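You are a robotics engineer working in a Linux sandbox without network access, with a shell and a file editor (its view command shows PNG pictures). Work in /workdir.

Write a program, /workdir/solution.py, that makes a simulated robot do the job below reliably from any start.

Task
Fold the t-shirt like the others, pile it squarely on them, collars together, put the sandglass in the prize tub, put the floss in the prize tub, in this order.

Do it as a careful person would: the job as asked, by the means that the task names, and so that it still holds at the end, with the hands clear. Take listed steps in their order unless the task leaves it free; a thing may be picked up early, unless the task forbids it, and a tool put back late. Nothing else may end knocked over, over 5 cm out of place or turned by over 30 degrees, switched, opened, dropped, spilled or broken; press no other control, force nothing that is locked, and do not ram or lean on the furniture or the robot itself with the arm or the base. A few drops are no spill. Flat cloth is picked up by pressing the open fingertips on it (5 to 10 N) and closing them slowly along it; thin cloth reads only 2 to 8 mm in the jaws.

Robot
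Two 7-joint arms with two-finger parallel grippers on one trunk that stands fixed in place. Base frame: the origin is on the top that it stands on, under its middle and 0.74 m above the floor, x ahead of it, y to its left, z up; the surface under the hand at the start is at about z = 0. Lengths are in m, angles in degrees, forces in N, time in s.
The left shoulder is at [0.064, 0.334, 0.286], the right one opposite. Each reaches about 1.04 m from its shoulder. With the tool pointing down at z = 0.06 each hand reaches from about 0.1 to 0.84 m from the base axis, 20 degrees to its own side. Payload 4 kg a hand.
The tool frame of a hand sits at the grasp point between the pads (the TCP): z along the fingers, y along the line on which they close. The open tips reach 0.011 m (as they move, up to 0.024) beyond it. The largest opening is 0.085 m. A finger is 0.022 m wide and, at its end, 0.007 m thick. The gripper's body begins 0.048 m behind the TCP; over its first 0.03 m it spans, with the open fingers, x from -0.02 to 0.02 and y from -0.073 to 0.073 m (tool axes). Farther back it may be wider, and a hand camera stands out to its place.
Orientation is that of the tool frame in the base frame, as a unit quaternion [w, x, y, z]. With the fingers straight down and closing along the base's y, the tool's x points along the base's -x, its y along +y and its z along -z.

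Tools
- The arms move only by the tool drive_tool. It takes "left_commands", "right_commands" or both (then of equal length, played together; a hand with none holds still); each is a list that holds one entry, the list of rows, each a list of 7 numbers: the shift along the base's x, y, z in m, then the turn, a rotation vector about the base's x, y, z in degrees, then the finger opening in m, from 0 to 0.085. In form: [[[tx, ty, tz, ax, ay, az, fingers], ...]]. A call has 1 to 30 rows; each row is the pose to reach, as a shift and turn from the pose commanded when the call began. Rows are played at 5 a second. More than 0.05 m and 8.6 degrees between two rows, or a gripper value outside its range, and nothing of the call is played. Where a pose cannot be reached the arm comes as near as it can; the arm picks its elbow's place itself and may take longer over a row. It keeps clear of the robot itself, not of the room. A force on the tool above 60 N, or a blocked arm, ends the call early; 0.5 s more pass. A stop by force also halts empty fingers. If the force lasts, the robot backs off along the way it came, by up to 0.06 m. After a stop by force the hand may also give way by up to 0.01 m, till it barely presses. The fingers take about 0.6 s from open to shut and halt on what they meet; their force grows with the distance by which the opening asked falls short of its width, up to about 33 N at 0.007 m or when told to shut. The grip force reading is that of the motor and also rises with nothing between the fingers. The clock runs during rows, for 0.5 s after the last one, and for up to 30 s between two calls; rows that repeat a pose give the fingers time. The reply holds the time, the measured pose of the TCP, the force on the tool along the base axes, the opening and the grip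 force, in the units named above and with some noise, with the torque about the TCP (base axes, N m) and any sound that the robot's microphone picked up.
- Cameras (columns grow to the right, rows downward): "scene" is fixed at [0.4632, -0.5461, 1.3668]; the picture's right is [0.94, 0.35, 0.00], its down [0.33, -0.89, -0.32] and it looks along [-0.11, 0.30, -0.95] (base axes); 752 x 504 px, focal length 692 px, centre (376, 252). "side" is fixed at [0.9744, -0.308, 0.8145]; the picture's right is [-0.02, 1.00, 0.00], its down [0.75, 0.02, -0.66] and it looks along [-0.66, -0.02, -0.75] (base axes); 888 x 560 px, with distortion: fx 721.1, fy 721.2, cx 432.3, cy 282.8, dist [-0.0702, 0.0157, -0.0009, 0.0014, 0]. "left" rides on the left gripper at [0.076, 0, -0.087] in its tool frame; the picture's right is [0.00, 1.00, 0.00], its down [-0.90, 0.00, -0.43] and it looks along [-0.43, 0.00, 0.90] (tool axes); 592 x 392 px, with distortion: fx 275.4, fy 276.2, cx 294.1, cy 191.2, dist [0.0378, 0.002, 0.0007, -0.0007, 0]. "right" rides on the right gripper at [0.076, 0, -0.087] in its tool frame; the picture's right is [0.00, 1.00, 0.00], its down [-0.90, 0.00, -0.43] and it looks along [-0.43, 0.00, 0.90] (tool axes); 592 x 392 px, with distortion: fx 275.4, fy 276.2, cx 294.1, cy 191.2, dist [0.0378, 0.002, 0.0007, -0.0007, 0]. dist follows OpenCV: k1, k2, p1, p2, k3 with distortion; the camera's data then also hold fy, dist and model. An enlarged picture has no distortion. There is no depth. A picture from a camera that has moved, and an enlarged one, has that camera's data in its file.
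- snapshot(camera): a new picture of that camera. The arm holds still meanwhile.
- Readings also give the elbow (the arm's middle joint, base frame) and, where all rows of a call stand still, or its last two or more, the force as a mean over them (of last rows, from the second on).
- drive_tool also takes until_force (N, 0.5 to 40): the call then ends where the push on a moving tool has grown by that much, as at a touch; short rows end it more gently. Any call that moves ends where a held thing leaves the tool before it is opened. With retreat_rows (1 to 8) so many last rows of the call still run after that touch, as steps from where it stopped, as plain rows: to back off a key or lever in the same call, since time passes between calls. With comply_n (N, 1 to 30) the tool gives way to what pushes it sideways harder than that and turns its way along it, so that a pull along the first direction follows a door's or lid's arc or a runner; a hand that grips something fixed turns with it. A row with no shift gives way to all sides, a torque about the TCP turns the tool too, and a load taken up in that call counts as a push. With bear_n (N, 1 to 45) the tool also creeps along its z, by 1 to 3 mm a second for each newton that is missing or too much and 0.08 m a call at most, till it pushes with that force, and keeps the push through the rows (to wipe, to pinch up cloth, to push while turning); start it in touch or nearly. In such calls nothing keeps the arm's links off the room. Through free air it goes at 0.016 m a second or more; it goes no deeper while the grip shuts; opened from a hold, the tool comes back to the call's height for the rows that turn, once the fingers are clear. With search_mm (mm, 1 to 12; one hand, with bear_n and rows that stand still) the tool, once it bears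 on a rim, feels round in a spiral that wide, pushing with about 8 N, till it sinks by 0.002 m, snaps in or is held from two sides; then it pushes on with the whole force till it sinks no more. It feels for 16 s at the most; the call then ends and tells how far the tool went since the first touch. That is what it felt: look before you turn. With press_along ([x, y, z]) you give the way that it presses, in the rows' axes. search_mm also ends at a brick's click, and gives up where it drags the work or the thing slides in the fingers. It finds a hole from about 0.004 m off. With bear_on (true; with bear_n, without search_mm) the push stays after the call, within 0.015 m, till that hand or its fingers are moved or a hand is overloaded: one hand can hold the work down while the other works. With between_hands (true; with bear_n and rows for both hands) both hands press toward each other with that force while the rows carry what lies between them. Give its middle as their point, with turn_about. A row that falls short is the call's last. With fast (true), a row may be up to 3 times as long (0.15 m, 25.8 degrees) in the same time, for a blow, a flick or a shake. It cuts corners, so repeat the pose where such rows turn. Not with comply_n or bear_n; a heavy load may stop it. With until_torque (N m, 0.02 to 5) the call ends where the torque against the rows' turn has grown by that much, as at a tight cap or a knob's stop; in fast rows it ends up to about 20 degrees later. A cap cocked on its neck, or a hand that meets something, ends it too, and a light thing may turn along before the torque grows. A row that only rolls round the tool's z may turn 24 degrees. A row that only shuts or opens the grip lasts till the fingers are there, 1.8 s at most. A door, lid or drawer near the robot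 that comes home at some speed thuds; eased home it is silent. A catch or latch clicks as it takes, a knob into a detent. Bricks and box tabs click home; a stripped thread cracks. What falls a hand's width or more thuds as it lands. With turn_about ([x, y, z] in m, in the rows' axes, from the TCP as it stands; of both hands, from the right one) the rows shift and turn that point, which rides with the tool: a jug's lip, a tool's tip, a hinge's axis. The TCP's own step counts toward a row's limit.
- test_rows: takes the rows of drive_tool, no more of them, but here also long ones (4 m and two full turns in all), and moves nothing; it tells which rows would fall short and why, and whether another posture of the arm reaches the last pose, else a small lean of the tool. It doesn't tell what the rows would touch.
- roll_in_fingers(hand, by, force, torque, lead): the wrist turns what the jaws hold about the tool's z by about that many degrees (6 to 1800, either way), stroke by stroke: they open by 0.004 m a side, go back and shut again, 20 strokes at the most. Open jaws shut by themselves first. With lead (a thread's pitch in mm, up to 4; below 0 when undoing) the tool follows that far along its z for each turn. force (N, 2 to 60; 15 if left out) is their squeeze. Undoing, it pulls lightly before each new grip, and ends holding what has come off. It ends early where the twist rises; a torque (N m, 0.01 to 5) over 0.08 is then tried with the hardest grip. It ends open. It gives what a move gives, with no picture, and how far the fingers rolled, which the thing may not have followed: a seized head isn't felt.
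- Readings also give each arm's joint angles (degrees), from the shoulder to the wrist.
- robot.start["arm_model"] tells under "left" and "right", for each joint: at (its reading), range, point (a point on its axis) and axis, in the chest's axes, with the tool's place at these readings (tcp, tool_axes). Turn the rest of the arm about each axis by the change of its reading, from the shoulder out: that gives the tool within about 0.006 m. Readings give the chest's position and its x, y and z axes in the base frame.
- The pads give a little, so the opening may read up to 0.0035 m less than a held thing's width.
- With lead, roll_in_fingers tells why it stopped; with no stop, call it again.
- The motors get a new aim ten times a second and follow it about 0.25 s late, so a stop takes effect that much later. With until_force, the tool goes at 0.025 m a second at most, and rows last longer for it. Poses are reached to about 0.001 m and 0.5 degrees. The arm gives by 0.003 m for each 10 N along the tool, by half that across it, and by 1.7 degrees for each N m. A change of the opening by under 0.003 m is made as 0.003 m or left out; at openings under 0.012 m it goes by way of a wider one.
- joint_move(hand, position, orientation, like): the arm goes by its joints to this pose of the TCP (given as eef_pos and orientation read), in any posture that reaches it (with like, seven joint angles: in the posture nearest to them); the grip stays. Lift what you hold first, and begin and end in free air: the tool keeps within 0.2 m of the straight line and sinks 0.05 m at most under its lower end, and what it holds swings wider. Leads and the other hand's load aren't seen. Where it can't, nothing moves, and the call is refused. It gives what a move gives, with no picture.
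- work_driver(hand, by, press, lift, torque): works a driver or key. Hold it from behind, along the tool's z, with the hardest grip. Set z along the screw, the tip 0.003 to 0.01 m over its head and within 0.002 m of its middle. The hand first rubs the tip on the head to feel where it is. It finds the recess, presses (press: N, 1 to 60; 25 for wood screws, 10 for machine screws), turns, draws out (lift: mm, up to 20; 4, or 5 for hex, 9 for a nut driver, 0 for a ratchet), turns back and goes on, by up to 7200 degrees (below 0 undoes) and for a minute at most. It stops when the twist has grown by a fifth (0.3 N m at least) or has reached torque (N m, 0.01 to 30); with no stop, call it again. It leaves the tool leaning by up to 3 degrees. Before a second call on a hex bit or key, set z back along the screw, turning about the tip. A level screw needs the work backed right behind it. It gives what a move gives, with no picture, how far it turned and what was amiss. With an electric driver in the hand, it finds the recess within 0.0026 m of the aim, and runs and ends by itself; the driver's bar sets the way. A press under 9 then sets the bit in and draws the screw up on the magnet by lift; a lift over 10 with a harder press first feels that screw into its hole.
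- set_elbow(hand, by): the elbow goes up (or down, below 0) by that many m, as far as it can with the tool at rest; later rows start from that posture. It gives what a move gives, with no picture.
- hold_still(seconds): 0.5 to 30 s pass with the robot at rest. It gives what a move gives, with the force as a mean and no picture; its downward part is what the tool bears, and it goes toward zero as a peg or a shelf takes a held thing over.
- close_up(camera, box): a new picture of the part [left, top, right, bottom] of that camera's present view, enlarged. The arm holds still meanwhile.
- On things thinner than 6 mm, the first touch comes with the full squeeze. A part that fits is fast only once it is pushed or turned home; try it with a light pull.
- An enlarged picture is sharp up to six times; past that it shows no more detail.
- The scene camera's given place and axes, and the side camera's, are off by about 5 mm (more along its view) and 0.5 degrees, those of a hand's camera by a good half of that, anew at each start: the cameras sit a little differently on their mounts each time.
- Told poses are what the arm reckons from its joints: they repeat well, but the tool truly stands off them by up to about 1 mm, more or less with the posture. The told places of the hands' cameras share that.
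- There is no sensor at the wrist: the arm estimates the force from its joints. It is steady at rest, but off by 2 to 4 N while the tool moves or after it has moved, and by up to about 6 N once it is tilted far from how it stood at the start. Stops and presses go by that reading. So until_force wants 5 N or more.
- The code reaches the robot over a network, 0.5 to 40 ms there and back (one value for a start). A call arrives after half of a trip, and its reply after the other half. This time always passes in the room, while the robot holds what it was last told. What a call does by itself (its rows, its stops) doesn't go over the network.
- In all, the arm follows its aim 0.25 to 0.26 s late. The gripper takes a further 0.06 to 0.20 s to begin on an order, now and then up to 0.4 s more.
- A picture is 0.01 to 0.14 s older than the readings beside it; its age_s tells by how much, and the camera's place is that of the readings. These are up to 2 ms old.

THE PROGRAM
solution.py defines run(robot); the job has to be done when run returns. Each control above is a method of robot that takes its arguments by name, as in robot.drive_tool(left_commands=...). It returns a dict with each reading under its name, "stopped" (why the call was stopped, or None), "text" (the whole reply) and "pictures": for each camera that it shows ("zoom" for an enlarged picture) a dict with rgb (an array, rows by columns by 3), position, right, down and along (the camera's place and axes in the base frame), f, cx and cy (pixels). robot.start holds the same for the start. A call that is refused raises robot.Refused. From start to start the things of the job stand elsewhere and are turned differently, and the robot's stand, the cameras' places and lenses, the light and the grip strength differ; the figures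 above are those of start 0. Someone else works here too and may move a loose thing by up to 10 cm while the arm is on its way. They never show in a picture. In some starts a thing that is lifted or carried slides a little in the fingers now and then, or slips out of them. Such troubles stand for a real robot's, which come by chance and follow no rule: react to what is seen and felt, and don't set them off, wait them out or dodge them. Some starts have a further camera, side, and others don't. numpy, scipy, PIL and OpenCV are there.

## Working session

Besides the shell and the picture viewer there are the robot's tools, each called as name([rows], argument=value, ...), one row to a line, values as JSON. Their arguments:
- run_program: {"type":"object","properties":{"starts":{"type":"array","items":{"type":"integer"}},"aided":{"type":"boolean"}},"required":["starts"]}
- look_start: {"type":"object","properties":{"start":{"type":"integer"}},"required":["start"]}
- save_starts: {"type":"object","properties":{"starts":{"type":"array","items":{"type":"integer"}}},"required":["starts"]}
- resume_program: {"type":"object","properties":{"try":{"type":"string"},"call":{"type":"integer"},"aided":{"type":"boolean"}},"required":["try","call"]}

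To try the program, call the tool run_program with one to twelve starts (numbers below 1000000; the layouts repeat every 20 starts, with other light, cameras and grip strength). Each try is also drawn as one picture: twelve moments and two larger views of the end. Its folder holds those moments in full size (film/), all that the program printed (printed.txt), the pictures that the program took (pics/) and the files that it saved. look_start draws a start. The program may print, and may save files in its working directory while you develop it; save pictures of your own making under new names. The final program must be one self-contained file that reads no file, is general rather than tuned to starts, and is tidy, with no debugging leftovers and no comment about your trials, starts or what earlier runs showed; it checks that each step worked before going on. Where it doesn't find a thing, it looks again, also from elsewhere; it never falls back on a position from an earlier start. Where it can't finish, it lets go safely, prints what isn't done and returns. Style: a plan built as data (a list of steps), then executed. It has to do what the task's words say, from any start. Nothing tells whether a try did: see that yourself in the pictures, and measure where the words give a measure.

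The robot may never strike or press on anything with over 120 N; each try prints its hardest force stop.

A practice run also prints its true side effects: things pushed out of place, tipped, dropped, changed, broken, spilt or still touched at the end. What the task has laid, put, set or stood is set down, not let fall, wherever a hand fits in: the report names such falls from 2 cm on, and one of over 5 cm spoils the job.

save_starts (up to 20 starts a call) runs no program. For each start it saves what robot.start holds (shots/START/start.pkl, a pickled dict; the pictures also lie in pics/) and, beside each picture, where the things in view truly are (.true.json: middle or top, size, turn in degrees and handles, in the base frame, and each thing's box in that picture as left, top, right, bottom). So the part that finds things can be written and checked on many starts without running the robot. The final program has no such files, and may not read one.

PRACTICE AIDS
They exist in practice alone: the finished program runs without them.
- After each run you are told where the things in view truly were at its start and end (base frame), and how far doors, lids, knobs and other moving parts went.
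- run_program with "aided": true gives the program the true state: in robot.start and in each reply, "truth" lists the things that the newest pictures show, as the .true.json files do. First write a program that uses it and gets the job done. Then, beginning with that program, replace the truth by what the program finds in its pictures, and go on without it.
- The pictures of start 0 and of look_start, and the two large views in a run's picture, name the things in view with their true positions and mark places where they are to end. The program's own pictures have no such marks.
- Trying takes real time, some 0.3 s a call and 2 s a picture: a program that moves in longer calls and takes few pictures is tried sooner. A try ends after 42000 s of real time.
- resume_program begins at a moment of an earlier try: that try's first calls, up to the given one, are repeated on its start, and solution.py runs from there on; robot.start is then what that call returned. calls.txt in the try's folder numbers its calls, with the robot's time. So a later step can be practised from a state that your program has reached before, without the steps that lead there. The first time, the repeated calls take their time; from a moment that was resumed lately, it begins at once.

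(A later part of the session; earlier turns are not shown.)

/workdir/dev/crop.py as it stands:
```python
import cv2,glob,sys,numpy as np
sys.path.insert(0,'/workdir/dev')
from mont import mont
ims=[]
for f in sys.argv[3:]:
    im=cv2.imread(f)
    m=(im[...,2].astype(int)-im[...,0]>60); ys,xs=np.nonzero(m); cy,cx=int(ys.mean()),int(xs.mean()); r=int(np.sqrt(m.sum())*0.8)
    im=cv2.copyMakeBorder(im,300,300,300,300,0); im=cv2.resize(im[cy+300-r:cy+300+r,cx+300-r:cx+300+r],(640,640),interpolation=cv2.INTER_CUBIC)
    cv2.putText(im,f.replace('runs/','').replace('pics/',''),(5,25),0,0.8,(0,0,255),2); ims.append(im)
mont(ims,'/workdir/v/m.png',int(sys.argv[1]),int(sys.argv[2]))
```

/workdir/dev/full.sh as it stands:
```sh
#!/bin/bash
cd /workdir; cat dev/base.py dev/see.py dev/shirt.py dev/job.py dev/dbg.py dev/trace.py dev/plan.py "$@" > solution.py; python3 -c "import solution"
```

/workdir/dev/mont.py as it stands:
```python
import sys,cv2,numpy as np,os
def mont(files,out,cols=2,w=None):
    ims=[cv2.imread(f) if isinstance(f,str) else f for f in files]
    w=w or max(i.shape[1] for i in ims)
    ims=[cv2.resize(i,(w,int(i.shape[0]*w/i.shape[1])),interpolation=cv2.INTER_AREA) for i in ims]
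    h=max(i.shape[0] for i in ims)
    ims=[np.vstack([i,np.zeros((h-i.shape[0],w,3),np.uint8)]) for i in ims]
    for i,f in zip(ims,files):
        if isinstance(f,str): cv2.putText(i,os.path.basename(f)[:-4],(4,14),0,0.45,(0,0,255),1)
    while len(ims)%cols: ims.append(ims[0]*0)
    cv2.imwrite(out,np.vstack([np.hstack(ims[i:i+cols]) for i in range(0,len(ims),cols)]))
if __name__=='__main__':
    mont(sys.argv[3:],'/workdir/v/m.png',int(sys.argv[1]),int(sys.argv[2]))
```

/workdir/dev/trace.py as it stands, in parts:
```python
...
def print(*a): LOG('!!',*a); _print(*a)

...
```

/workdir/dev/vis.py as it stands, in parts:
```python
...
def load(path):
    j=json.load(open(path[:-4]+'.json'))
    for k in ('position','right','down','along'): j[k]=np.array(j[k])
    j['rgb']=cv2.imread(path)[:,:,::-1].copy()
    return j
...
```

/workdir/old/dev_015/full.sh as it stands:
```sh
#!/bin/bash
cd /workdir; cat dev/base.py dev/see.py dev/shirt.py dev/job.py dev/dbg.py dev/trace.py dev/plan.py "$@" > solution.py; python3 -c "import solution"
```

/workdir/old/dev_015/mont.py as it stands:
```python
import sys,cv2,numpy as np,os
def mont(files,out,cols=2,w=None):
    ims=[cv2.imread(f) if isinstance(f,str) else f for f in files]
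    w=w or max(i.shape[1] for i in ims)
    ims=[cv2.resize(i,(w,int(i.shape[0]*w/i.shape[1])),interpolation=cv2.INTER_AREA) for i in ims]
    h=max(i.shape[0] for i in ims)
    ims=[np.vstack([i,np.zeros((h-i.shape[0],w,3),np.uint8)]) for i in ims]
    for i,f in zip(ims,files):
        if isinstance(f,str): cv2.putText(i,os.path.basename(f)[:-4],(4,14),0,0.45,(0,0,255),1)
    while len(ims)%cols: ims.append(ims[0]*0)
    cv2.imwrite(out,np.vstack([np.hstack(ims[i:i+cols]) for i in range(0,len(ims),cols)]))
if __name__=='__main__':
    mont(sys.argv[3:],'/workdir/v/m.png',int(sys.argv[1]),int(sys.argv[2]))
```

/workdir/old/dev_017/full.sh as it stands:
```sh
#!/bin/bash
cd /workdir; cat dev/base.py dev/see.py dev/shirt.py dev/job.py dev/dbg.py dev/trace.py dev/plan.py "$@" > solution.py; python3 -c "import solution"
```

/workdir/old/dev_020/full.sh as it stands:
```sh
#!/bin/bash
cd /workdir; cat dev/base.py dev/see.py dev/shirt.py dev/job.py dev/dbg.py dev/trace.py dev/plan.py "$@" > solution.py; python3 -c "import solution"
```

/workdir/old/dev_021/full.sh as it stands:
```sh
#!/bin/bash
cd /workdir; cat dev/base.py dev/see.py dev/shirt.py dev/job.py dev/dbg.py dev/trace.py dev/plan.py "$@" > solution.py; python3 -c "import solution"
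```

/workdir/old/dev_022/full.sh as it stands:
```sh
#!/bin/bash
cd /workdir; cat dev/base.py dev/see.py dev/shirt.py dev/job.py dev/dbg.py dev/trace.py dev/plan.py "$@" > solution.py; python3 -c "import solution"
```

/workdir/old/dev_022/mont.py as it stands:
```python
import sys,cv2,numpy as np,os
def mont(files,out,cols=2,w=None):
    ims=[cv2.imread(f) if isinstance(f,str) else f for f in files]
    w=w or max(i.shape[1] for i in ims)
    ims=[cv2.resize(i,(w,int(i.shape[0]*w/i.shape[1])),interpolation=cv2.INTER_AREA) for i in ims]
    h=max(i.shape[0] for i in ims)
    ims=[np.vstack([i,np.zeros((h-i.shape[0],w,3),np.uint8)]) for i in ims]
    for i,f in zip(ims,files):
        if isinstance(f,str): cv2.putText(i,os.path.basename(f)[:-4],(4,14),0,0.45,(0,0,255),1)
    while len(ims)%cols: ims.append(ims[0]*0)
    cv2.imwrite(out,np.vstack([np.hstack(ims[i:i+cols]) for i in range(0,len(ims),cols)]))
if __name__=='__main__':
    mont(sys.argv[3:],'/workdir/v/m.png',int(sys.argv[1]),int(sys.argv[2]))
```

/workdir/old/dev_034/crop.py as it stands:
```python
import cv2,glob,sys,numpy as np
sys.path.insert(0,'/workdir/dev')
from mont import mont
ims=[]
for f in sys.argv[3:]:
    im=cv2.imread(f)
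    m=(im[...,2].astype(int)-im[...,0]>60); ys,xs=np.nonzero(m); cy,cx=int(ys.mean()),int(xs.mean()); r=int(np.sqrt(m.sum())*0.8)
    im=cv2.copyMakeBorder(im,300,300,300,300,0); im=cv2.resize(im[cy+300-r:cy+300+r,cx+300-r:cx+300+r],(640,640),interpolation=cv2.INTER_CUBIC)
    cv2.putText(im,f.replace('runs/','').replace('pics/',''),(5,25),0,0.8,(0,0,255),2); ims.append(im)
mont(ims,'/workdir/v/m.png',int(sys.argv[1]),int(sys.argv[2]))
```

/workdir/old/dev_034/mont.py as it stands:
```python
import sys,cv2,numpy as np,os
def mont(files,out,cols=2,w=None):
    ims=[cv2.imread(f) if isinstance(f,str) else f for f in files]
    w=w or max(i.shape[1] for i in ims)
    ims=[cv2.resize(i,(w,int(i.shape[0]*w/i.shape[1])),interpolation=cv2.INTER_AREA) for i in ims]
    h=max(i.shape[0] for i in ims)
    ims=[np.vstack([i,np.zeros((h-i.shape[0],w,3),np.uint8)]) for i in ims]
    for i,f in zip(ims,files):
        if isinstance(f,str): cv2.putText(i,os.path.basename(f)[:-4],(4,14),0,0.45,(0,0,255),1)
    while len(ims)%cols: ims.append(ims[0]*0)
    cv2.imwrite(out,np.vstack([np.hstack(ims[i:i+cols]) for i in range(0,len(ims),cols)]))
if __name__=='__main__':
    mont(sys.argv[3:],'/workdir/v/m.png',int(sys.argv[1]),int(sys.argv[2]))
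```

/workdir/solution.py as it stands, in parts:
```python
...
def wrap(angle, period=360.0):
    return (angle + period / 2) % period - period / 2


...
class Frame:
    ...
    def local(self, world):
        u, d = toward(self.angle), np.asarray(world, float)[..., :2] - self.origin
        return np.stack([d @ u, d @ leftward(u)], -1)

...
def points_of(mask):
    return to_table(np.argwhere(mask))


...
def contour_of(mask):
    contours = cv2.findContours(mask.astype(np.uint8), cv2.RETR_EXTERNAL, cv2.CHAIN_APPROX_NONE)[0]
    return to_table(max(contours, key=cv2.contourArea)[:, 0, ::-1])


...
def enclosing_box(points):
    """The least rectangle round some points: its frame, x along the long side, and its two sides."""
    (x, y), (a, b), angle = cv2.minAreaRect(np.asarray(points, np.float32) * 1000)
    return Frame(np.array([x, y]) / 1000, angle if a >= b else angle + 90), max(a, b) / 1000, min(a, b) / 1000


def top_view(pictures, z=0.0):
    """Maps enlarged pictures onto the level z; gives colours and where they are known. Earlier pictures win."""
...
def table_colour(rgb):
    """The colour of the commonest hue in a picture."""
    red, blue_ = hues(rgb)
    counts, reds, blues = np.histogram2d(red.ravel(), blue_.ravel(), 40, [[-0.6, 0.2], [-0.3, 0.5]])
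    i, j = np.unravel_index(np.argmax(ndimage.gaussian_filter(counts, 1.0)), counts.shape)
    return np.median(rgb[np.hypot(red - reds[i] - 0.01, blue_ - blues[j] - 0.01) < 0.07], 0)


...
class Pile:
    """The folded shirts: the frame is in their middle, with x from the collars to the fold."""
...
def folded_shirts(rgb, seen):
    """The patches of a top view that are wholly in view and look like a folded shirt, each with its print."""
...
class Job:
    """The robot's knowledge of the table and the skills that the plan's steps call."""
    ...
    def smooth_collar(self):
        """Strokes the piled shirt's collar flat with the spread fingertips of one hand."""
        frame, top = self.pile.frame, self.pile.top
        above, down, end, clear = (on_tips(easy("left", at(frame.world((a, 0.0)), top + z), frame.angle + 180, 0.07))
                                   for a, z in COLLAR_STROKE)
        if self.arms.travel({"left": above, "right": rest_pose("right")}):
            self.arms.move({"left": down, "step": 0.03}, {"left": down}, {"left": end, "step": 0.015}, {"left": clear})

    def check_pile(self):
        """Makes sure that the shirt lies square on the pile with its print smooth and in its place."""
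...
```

View /workdir/v/m1.png

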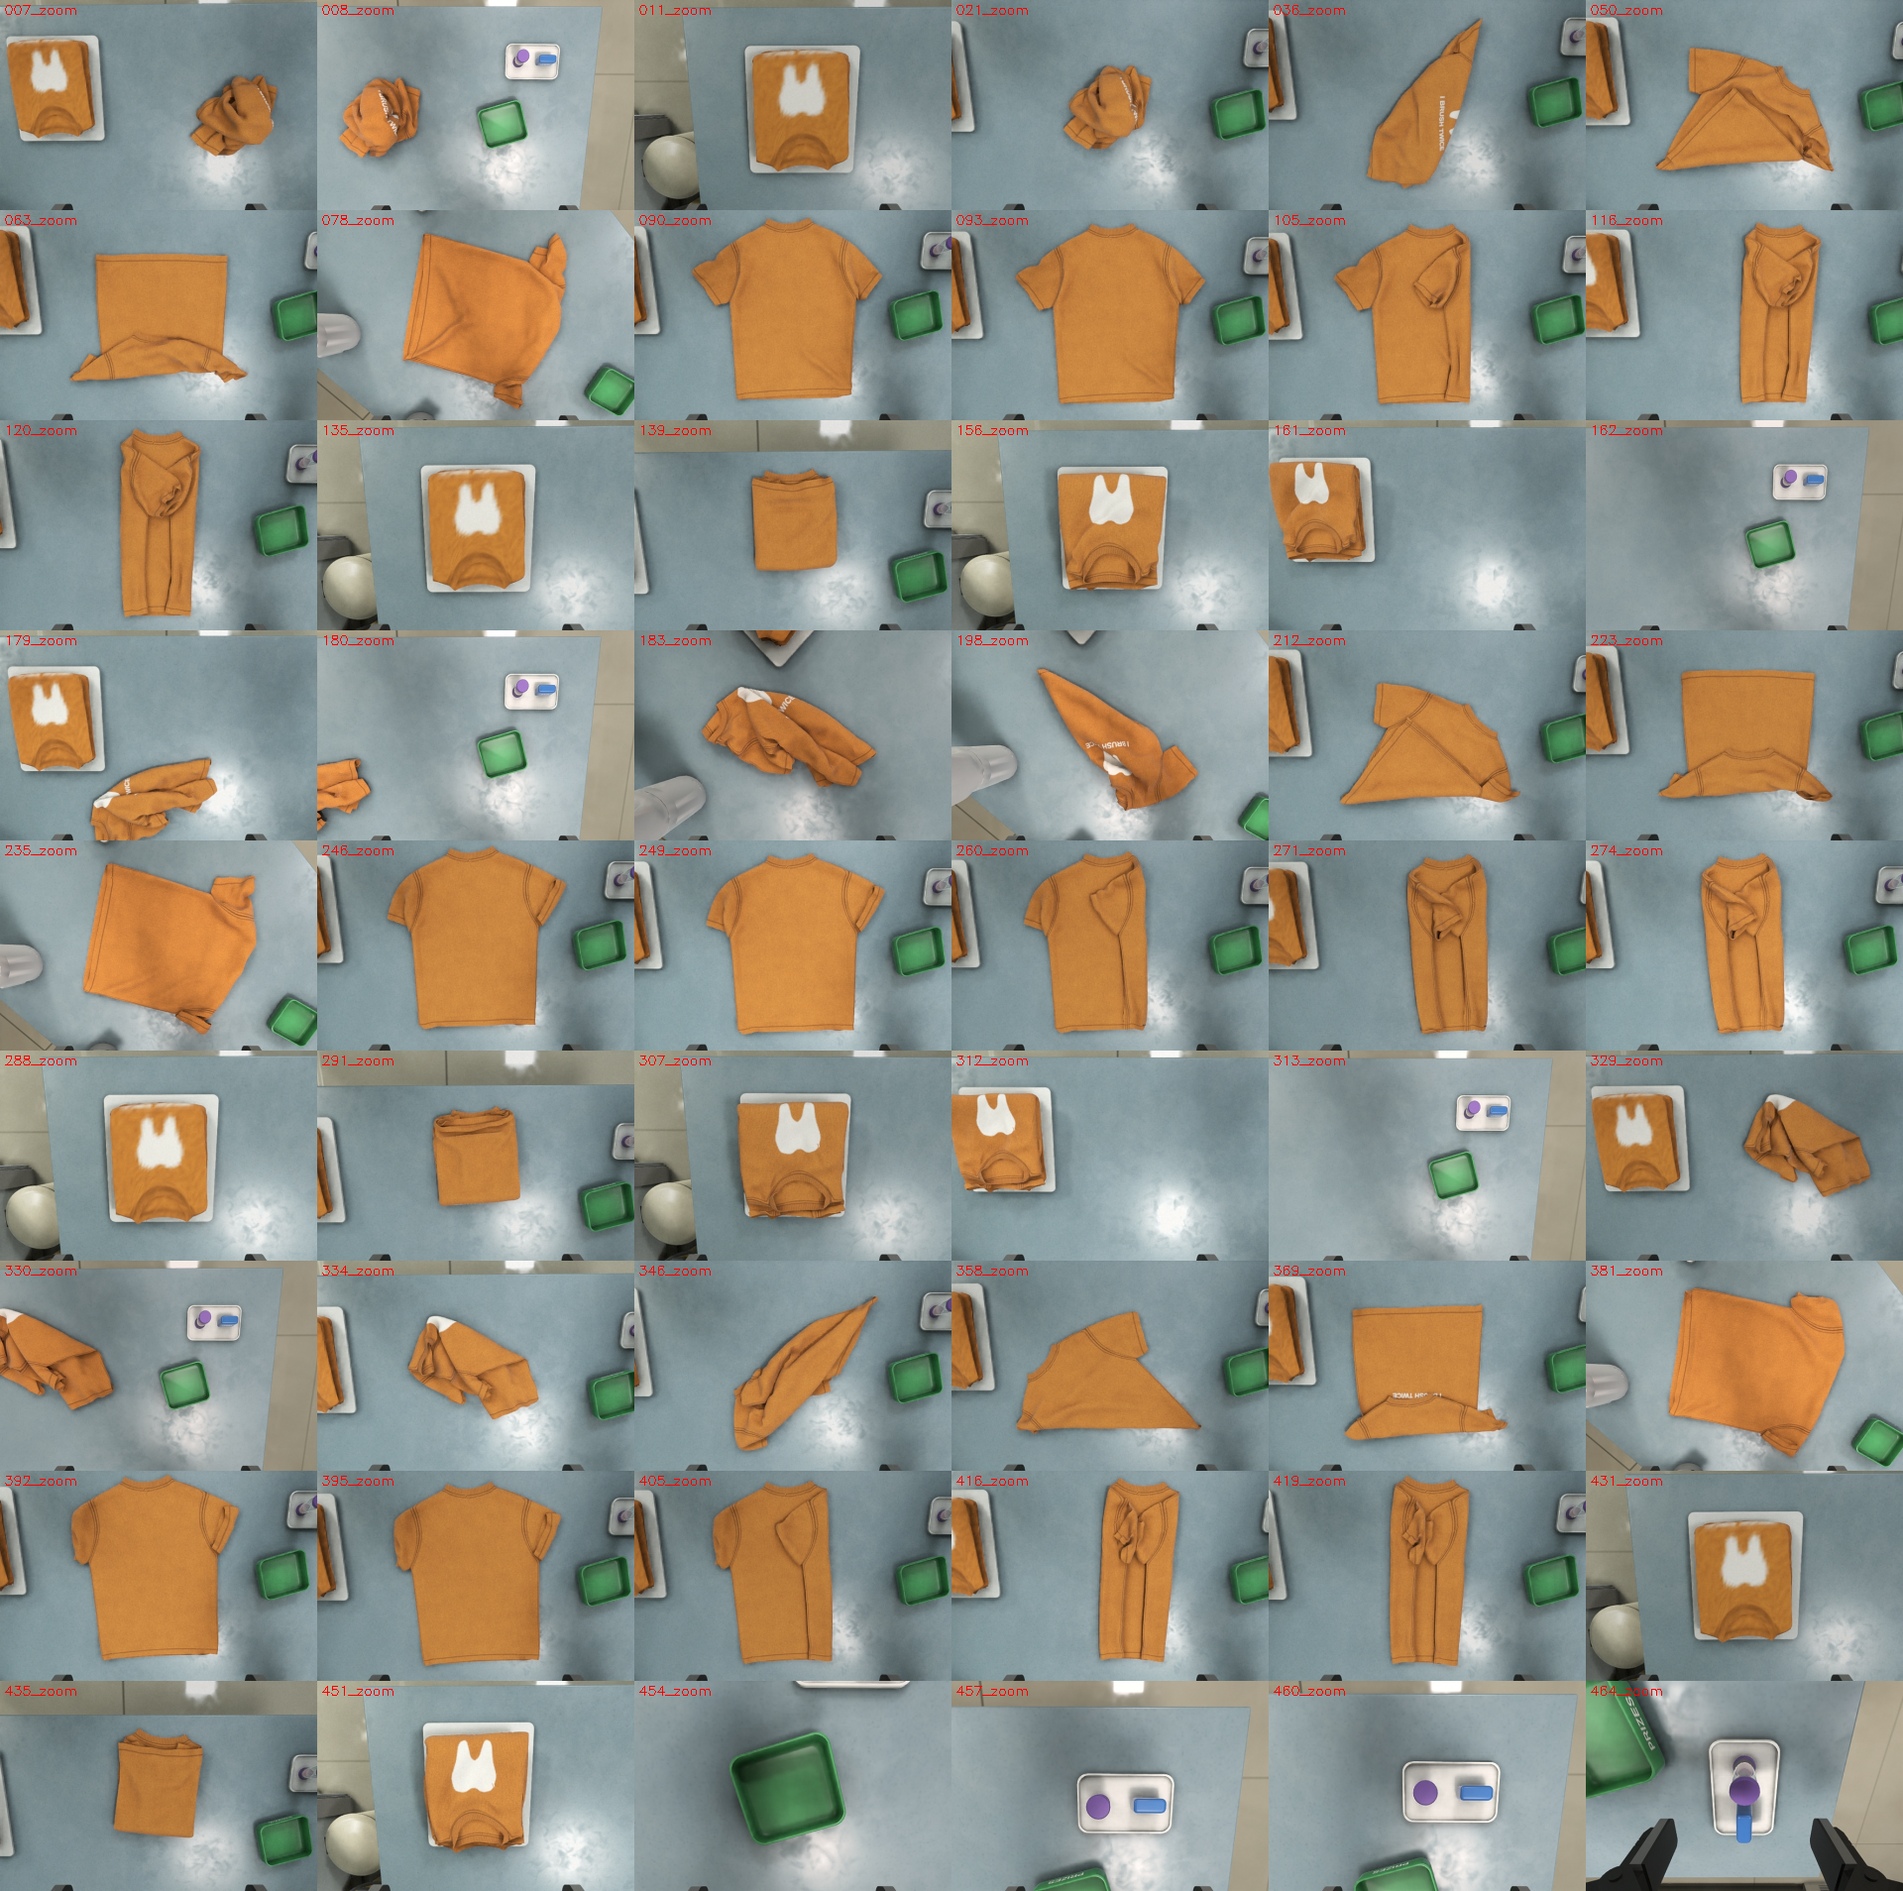

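View /workdir/v/m2.png

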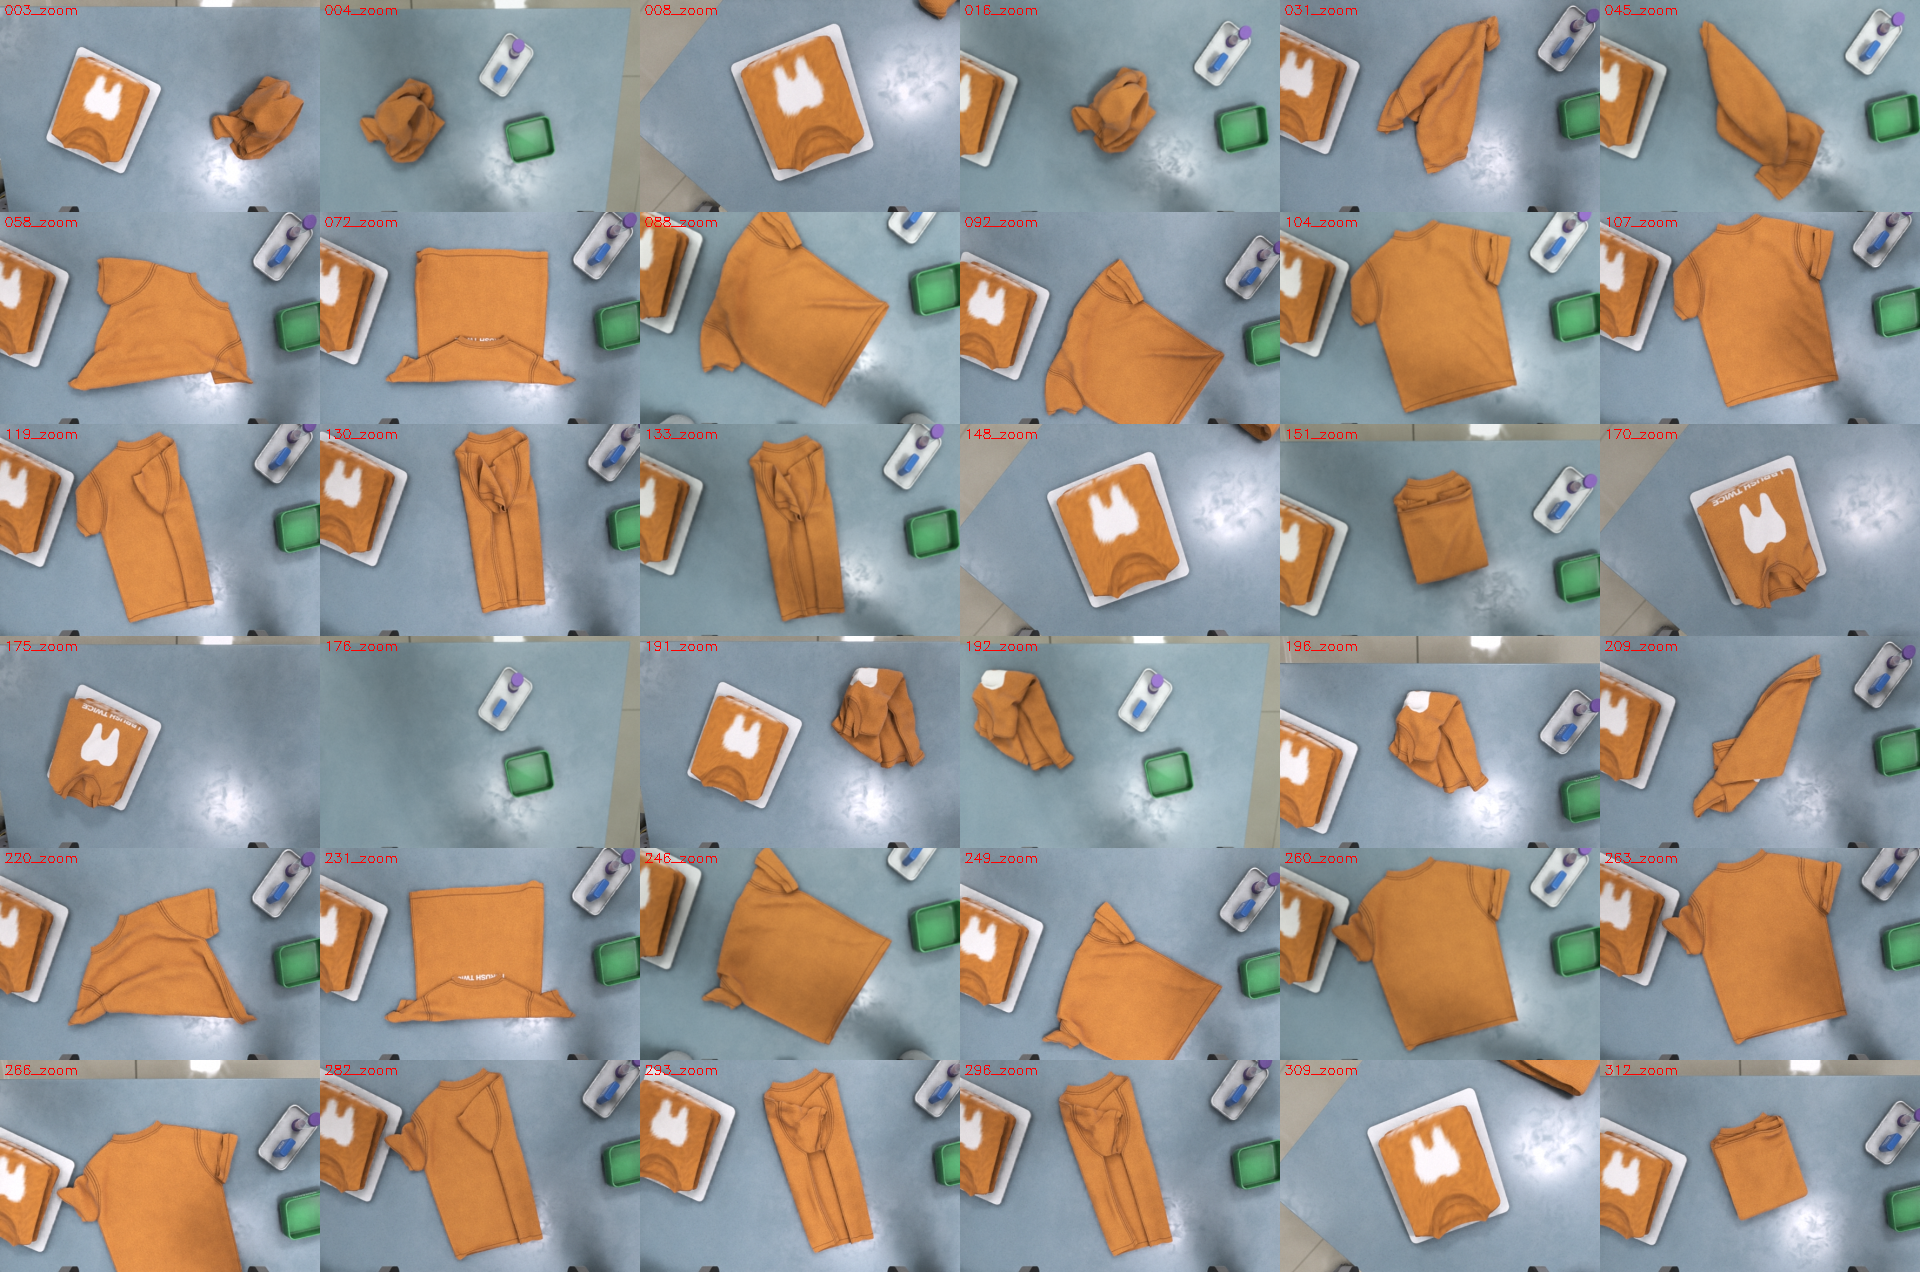

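View /workdir/v/m3.png

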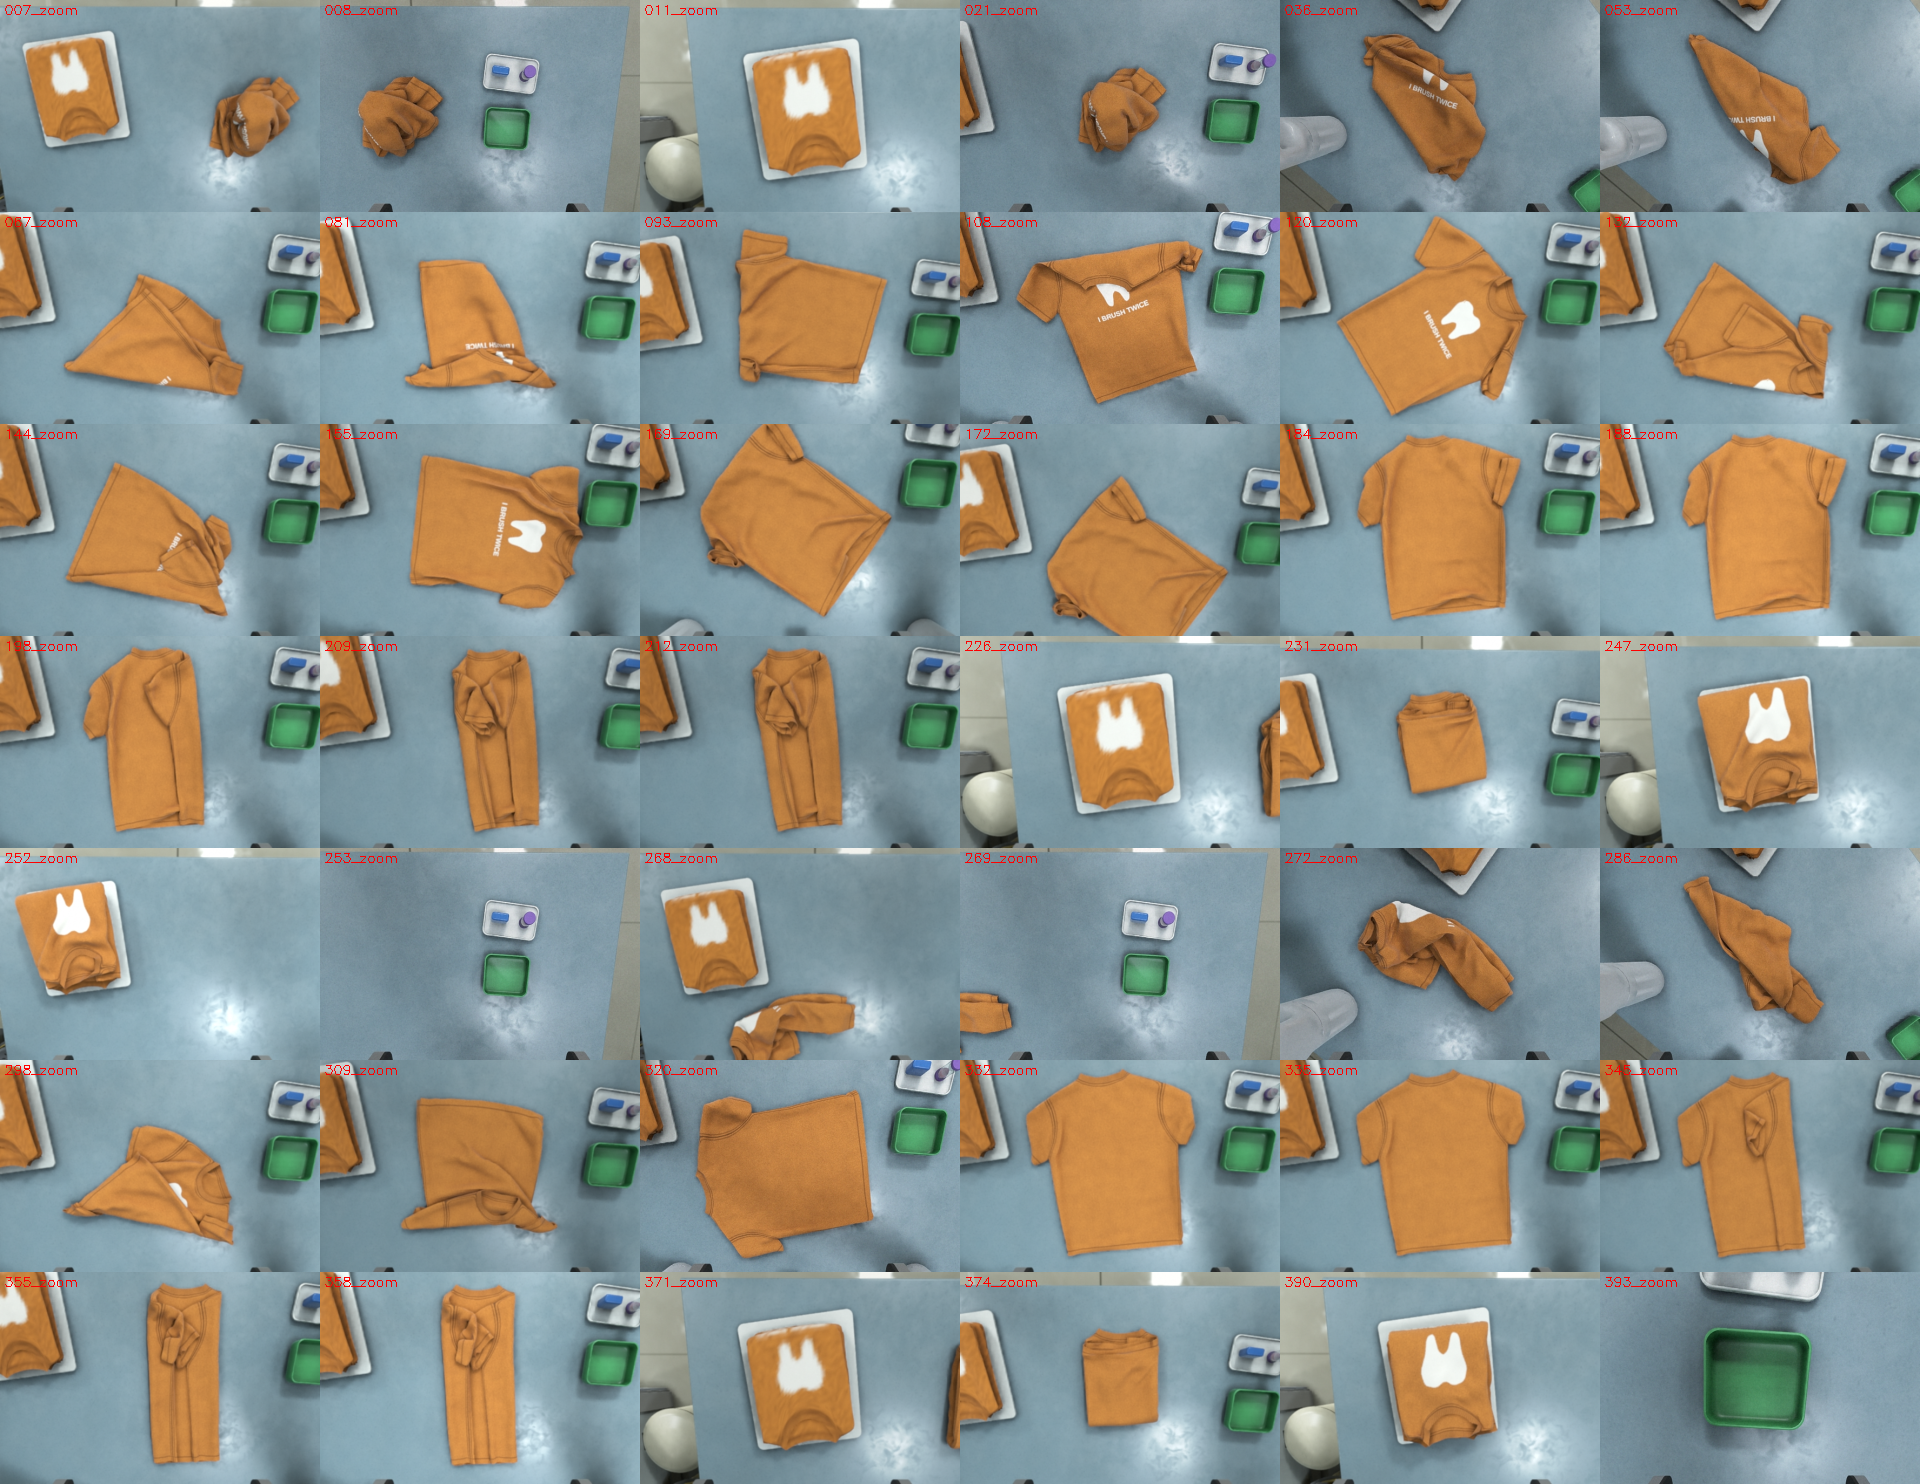

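```bash
cd /workdir && for s in 241 250 255 245; do echo == $s; python3 - $s <<'E'
import sys
L=[l.split() for l in open(f'/workdir/runs/035_start{sys.argv[1]}/calls.txt') if l[0].isdigit()]
n=[l[3] for l in L]
pat=['drive_tool']*5+['test_rows']
for i in range(len(n)-12):
    if n[i:i+6]==pat and float(L[i+3][1])-float(L[i+2][1])>5.5 and float(L[i+2][1])-float(L[i+1][1])<3.5:
        print(' | '.join(f'{l[0]} {l[1]} {l[3]}' for l in L[i-1:i+13]))
E
done; cat dev/trace.py | head -60; ls runs/035_start241/film; ls runs/035_start241/pics | head -12
```

```text
== 241
119 209.7 test_rows | 120 210.7 drive_tool | 121 213.4 drive_tool | 122 216.0 drive_tool | 123 222.6 drive_tool | 124 225.6 drive_tool | 125 225.7 test_rows | 126 229.2 drive_tool | 127 232.3 drive_tool | 128 232.4 test_rows | 129 233.8 drive_tool | 130 233.8 close_up | 131 234.0 test_rows | 132 235.2 drive_tool
257 443.8 test_rows | 258 445.6 drive_tool | 259 448.2 drive_tool | 260 451.5 drive_tool | 261 458.0 drive_tool | 262 460.7 drive_tool | 263 460.7 test_rows | 264 464.3 drive_tool | 265 467.4 drive_tool | 266 467.4 test_rows | 267 469.5 drive_tool | 268 469.6 close_up | 269 469.8 test_rows | 270 471.1 drive_tool
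394 672.6 test_rows | 395 674.3 drive_tool | 396 677.1 drive_tool | 397 679.7 drive_tool | 398 686.2 drive_tool | 399 689.2 drive_tool | 400 689.3 test_rows | 401 693.6 drive_tool | 402 696.9 drive_tool | 403 696.9 test_rows | 404 698.3 drive_tool | 405 698.3 close_up | 406 698.6 test_rows | 407 699.8 drive_tool
== 250
129 228.2 test_rows | 130 230.0 drive_tool | 131 232.8 drive_tool | 132 236.2 drive_tool | 133 242.1 drive_tool | 134 246.6 drive_tool | 135 246.6 test_rows | 136 250.7 drive_tool | 137 252.8 set_elbow | 138 256.1 drive_tool | 139 256.1 test_rows | 140 257.7 drive_tool | 141 257.7 close_up | 142 257.9 test_rows
274 486.5 test_rows | 275 487.6 drive_tool | 276 489.9 drive_tool | 277 492.8 drive_tool | 278 498.6 drive_tool | 279 502.9 drive_tool | 280 502.9 test_rows | 281 507.4 drive_tool | 282 510.6 drive_tool | 283 510.6 test_rows | 284 512.2 drive_tool | 285 512.2 close_up | 286 512.5 test_rows | 287 514.5 drive_tool
== 255
199 379.9 test_rows | 200 380.9 drive_tool | 201 383.7 drive_tool | 202 387.0 drive_tool | 203 393.7 drive_tool | 204 397.5 drive_tool | 205 397.5 test_rows | 206 401.7 drive_tool | 207 404.9 drive_tool | 208 404.9 test_rows | 209 406.3 drive_tool | 210 406.4 close_up | 211 406.6 test_rows | 212 407.8 drive_tool
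334 609.2 test_rows | 335 610.2 drive_tool | 336 613.1 drive_tool | 337 616.5 drive_tool | 338 623.0 drive_tool | 339 627.4 drive_tool | 340 627.4 test_rows | 341 631.7 drive_tool | 342 634.8 drive_tool | 343 634.9 test_rows | 344 636.3 drive_tool | 345 636.4 close_up | 346 636.6 test_rows | 347 637.9 drive_tool
== 245
127 207.2 test_rows | 128 208.3 drive_tool | 129 210.8 drive_tool | 130 214.2 drive_tool | 131 220.3 drive_tool | 132 224.2 drive_tool | 133 224.2 test_rows | 134 227.9 drive_tool | 135 231.0 drive_tool | 136 231.1 test_rows | 137 232.7 drive_tool | 138 232.7 close_up | 139 233.0 test_rows | 140 235.7 drive_tool

def _wrap(cls,name,pre=False):
    f=getattr(cls,name)
    def g(self,*a,**k):
        arms=getattr(self,'arms',self)
        short=lambda v: np.round(v,3).tolist() if isinstance(v,np.ndarray) and v.size<9 else ({x:short(y) for x,y in v.items()} if isinstance(v,dict) else ([short(x) for x in v] if isinstance(v,(list,tuple)) else (round(float(v),3) if isinstance(v,float) else ((short(v.origin),short(float(v.angle))) if isinstance(v,Frame) else ((short(v.frame),short(v.cover),short(v.stray)) if isinstance(v,Match) else (short(v.xy),short(float(v.yaw))) if isinstance(v,Grip) else (v if isinstance(v,(str,int,bool)) or v is None else type(v).__name__))))))
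        if pre: LOG('>>',name,short(a))
        r=f(self,*a,**k)
        if isinstance(arms,Arms): P('  <'+name+' '+str(short(r))[:150],arms.last)
        else: LOG('  <'+name,short(r))
        return r
    setattr(cls,name,g)
for n in 'survey measure_pile lay_by_tip lay_by_corners lay_by_hem pinch fold_side tuck_in fold_half fold_over pile_up check_pile lay_aside take_off_pile put_in_tub grasp find stand_clear'.split(): _wrap(Job,n,True)
for n in 'carry release touch_down still_at feel_height'.split(): _wrap(Job,n)
for n in 'repose'.split(): _wrap(Arms,n,True)
for n in 'match neck bulge face_up sleeves_out'.split(): _wrap(Cloth,n)
_re=Arms.raise_elbow
def _raise(self,hand):
    a=self.last; _re(self,hand)
    if self.last is not a: LOG('  elbow',hand,a[hand+'_joint angles'],a['clock'],'->',self.last[hand+'_joint angles'],self.last['clock'])
Arms.raise_elbow=_raise
_mv=Arms.move
def _move(self,*a,**k):
    r=_mv(self,*a,**k)
    if not r: LOG('  SHORT',self.last['stopped'],[l for l in self.last.get('text','').split('\n') if 'short' in l or 'reach' in l])
    return r
Arms.move=_move
_mp=Job.measure_pile
def _m(self,xy):
    _mp(self,xy); LOG('  pile',self.pile)
Job.measure_pile=_m
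_pic=Eyes.picture
_N=[0]
def _p(self,hand,box=CLEAR_BOX):
    r=_pic(self,hand,box); _N[0]+=1; LOG('  pic',_N[0],hand,np.round(r['position'],3)); return r
Eyes.picture=_p
_print=print
def print(*a): LOG('!!',*a); _print(*a)

CAP=450
_see=Job.see_cloth
def _s(self,z=0.005):
    if self.arms.last['clock']>CAP+80*(z>0.005):
        for step in PLAN: step.tries=0
        raise Trouble('time cap')
    return _see(self,z)
Job.see_cloth=_s
_vd=Arms.verdict
def _v(self,*legs):
    t=_vd(self,*legs)
    if 'fall short' in t: LOG('  UNREACH' if len(legs)>1 else '  travel',t[:330].replace('\n',' '))
    return t
Arms.verdict=_v
_cn=Job.check_square
def _c(self,cloth,frame):
    o=frame.local(cloth.contour); T=frame.local(points_of(cloth.print)).mean(0) if cloth.print.any() else np.zeros(2)
    LOG('  neat a %.3f %.3f b %.3f %.3f edges %.3f %.3f tooth %.4f %.3f %.3f'%(o[:,0].min(),o[:,0].max(),o[:,1].min(),o[:,1].max(),cloth.edge(frame,-1,-0.08,0.08),cloth.edge(frame,1,-0.08,0.08),area_of(cloth.print),*T))
    try: return _cn(self,cloth,frame)
    except Spoiled as e:
        if not LENIENT: raise
00_0s.png
01_29s.png
02_75s.png
03_106s.png
04_142s.png
05_179s.png
06_252s.png
07_314s.png
08_390s.png
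09_487s.png
10_674s.png
11_754s.png
000_left.json
000_left.png
000_right.json
000_right.png
000_scene.json
000_scene.png
000_side.json
000_side.png
007_zoom.json
007_zoom.png
008_zoom.json
008_zoom.png
```

```bash
cd /workdir && cat runs/035_start241/pics/135_zoom.json; sed -n 60,80p dev/trace.py; cat > dev/e11.py <<'E'
import os as _os, json as _json
LENIENT=False
_PIC={'241':'135','250':'148','255':'226','245':'147'}
def _pile(s,run='035',pic=None):
    import glob
    f=f'/workdir/runs/{run}_start{s}/pics/{pic or _PIC[s]}_zoom'
    p={k:np.array(v) for k,v in _json.load(open(f+'.json')).items() if k in('position','right','down','along','f','cx','cy')}
    rgb=cv2.imread(f+'.png')[...,::-1].copy()
    p['rgb']=np.clip(rgb*110./table_colour(rgb),0,255).astype(np.uint8)
    mask,tooth=folded_shirts(*top_view([p],0.05))[0]
    frame,L,W=enclosing_box(contour_of(mask))
    frame.angle = wrap(frame.angle + 180 * (frame.local(points_of(tooth)).mean(0)[0] < 0))
    return Pile(frame,L,W,0.05)
def run(robot):
    s=_os.getcwd().split('start')[-1]
    job=Job(robot); job.pile=_pile(s)
    for k in range(2):
        if k: job.smooth_collar()
        try: job.check_pile()
        except Trouble as e: print(e)
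E
ls runs/035_start245/pics | grep -E '1[3-6]._zoom.png'; dev/full.sh dev/e11.py; python3 -c "
import solution as s
for k in ('241','250','255'): print(s._pile(k))"
```

```text
{"position": [0.5384, 0.4764, 0.502], "right": [-0.0015, -1.0, -0.0017], "down": [-0.974, 0.0011, 0.2266], "along": [-0.2266, 0.002, -0.974], "f": 441.6, "cx": 295.7, "cy": 312.4, "age_s": 0.033}        if not LENIENT: raise
        print('ignored:',e)
Job.check_square=_c
LENIENT=False
_la=Sling.laying
def _l(self,centre,target,depth,spare=0.0,turn=0.4,peel=False,z=ON_CLOTH):
    LOG('  laying',np.round(self.frame.origin,3),round(self.frame.angle),'->',np.round(target.origin,3),round(target.angle),spare,turn,'PEEL'*bool(peel),{h:(np.round(self.offset[h],3).tolist(),round(self.yaw[h])) for h in self.offset})
    return _la(self,centre,target,depth,spare,turn,peel,z)
Sling.laying=_l
_nl=Job.next_lays
def _n(self,cloth,whole,ends,done):
    LOG('  state cover %.3f stray %.3f hem %.3f flat %s up %s'%(whole.cover,whole.stray,cloth.hem_error(whole.frame),whole.cover>0.985,cloth.face_up(whole.frame)))
    for x in _nl(self,cloth,whole,ends,done):
        LOG('>> try',x[0]); yield x
Job.next_lays=_n
_rel=Job.release
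def _rl(self,hands,*a,**k):
    LOG('  held',[self.arms.opening(h) for h in hands]); return _rel(self,hands,*a,**k)
Job.release=_rl
130_zoom.png
146_zoom.png
149_zoom.png
166_zoom.png
169_zoom.png
Pile(frame=Frame(origin=array([0.53783954, 0.47463559]), angle=np.float64(1.7899105548858643)), length=0.21692535400390625, width=0.17894389343261718, top=0.05)
Pile(frame=Frame(origin=array([0.48358618, 0.36703448]), angle=np.float64(-23.198593139648438)), length=0.2156051788330078, width=0.17726370239257813, top=0.05)
Pile(frame=Frame(origin=array([0.53628217, 0.42455878]), angle=np.float64(9.566685676574707)), length=0.21792654418945312, width=0.17861578369140624, top=0.05)
```

```bash
cd /workdir && sed -i "s/'245':'147'/'245':'146'/" dev/e11.py && dev/full.sh dev/e11.py
```

```text
(no output)
```

resume_program(try="035_start241", call=124)

```text
start 241: the program ran to its end; ended at 236 s after 9 calls; force stops 0; side effects: none; picture: runs/036_start241/film.png
truly, at the start (base frame, m): orange t-shirt middle [0.467, 0.021, 0.032], its own corners (two of the hem, then the upper outer ends) [[0.546, 0.025, 0.001], [0.474, 0.017, 0.001], [0.418, 0.119, 0.001], [0.522, -0.056, 0.001]], the middle of its top edge [0.383, 0.043, 0.005], 21% lying open; sandglass middle [0.606, -0.323, 0.041], turned -90.0 degrees; prize tub top [0.454, -0.288, 0.006], turned 106.0 degrees; floss middle [0.605, -0.385, 0.027], turned -90.0 degrees; prize tub middle [0.454, -0.288, 0.019], turned 106.0 degrees; white gift tray middle [0.605, -0.357, 0.006], turned -90.0 degrees
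truly, at the end (base frame, m): orange t-shirt middle [0.544, 0.475, 0.066], its own corners (two of the hem, then the upper outer ends) [[0.447, 0.441, 0.063], [0.439, 0.498, 0.058], [0.548, 0.44, 0.068], [0.559, 0.488, 0.061]], the middle of its top edge [0.44, 0.478, 0.066], 27% lying open; sandglass middle [0.606, -0.323, 0.041], turned -90.0 degrees; prize tub top [0.454, -0.288, 0.006], turned 106.0 degrees; floss middle [0.605, -0.385, 0.027], turned -90.0 degrees; prize tub middle [0.454, -0.288, 0.019], turned 106.0 degrees; white gift tray middle [0.605, -0.357, 0.006], turned -90.0 degrees; folded orange t-shirt middle [0.527, 0.476, 0.041], turned 92.0 degrees; folded orange t-shirt middle [0.528, 0.472, 0.02], turned 89.0 degrees; white pile board middle [0.536, 0.472, 0.005], turned 90.0 degrees; locker six door middle [0.244, 0.828, 0.367], turned to 0.0 degrees (shut 0.0, open 88.0)
truly, parts that move: locker six door turns from 0 (shut) to 88 (open) degrees: 0 at the start, 0 to 0 on the way, 0 at the end; lab mailer left inner wall turns from 90 (shut) to 0 (open) degrees: 0 at the start, 0 to 0 on the way, 0 at the end
the front of the folded shirt is not smooth and straight
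the front of the folded shirt is not smooth and straight
```

resume_program(try="035_start250", call=134)

```text
start 250: the program ran to its end; ended at 262 s after 11 calls; force stops 0; side effects: none; picture: runs/037_start250/film.png
truly, at the start (base frame, m): orange t-shirt middle [0.47, -0.033, 0.035], its own corners (two of the hem, then the upper outer ends) [[0.463, -0.077, 0.001], [0.443, -0.027, 0.002], [0.461, 0.083, 0.001], [0.528, -0.073, 0.001]], the middle of its top edge [0.471, -0.003, 0.056], 18% lying open; sandglass middle [0.63, -0.298, 0.041], turned 146.0 degrees; prize tub top [0.425, -0.341, 0.006], turned 104.0 degrees; floss middle [0.579, -0.263, 0.027], turned 146.0 degrees; white gift tray middle [0.602, -0.279, 0.006], turned 146.0 degrees; prize tub middle [0.425, -0.341, 0.019], turned 104.0 degrees
truly, at the end (base frame, m): orange t-shirt middle [0.477, 0.373, 0.065], its own corners (two of the hem, then the upper outer ends) [[0.394, 0.399, 0.063], [0.409, 0.428, 0.061], [0.491, 0.429, 0.061], [0.448, 0.419, 0.07]], the middle of its top edge [0.367, 0.42, 0.056], 26% lying open; sandglass middle [0.63, -0.298, 0.041], turned 146.0 degrees; prize tub top [0.425, -0.341, 0.006], turned 104.0 degrees; floss middle [0.579, -0.263, 0.027], turned 146.0 degrees; prize tub middle [0.425, -0.341, 0.019], turned 104.0 degrees; white gift tray middle [0.602, -0.279, 0.006], turned 146.0 degrees; folded orange t-shirt middle [0.475, 0.374, 0.041], turned 66.0 degrees; folded orange t-shirt middle [0.476, 0.365, 0.02], turned 64.0 degrees; white pile board middle [0.484, 0.365, 0.005], turned 65.0 degrees; locker six door middle [0.244, 0.778, 0.367], turned to 0.0 degrees (shut 0.0, open 88.0)
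truly, parts that move: locker six door turns from 0 (shut) to 88 (open) degrees: 0 at the start, 0 to 0 on the way, 0 at the end
the folded shirt does not lie square
the folded shirt does not lie square
```

resume_program(try="035_start255", call=204)

```text
start 255: the program ran to its end; ended at 409 s after 10 calls; force stops 0; side effects: none; picture: runs/038_start255/film.png
truly, at the start (base frame, m): orange t-shirt middle [0.473, -0.011, 0.032], its own corners (two of the hem, then the upper outer ends) [[0.394, -0.015, 0.001], [0.466, -0.007, 0.001], [0.522, -0.109, 0.001], [0.418, 0.066, 0.001]], the middle of its top edge [0.557, -0.033, 0.005], 20% lying open; sandglass middle [0.574, -0.329, 0.041], turned 83.0 degrees; prize tub top [0.448, -0.286, 0.006], turned 86.0 degrees; floss middle [0.582, -0.267, 0.027], turned 83.0 degrees; prize tub middle [0.448, -0.286, 0.019], turned 86.0 degrees; white gift tray middle [0.578, -0.295, 0.006], turned 83.0 degrees
truly, at the end (base frame, m): orange t-shirt middle [0.546, 0.425, 0.065], its own corners (two of the hem, then the upper outer ends) [[0.448, 0.359, 0.056], [0.441, 0.445, 0.056], [0.555, 0.481, 0.065], [0.514, 0.444, 0.063]], the middle of its top edge [0.445, 0.405, 0.068], 27% lying open; sandglass middle [0.574, -0.329, 0.041], turned 83.0 degrees; prize tub top [0.448, -0.286, 0.006], turned 86.0 degrees; floss middle [0.582, -0.267, 0.027], turned 83.0 degrees; prize tub middle [0.448, -0.286, 0.019], turned 86.0 degrees; white gift tray middle [0.578, -0.295, 0.006], turned 83.0 degrees; folded orange t-shirt middle [0.524, 0.423, 0.041], turned 99.0 degrees; folded orange t-shirt middle [0.525, 0.414, 0.02], turned 96.0 degrees; white pile board middle [0.538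, 0.42, 0.005], turned 98.0 degrees
the front of the folded shirt is not smooth and straight
the front of the folded shirt is not smooth and straight
```

```bash
cd /workdir && grep -h neat runs/03[678]_*/log.txt; python3 dev/crop.py 4 450 $(for d in runs/03[678]_*; do ls $d/pics/*zoom.png | tail -2; done)
```

```text
  neat a -0.112 0.104 b -0.100 0.096 edges -0.094 0.094 tooth 0.0000 0.000 0.000
  neat a -0.113 0.104 b -0.101 0.096 edges -0.094 0.093 tooth 0.0000 0.000 0.000
  neat a -0.137 0.096 b -0.095 0.090 edges -0.087 0.088 tooth 0.0055 0.015 -0.011
  neat a -0.137 0.097 b -0.095 0.090 edges -0.087 0.088 tooth 0.0055 0.015 -0.011
  neat a -0.116 0.110 b -0.099 0.097 edges -0.097 0.094 tooth 0.0055 0.049 -0.021
  neat a -0.116 0.110 b -0.099 0.097 edges -0.097 0.094 tooth 0.0055 0.048 -0.021
```

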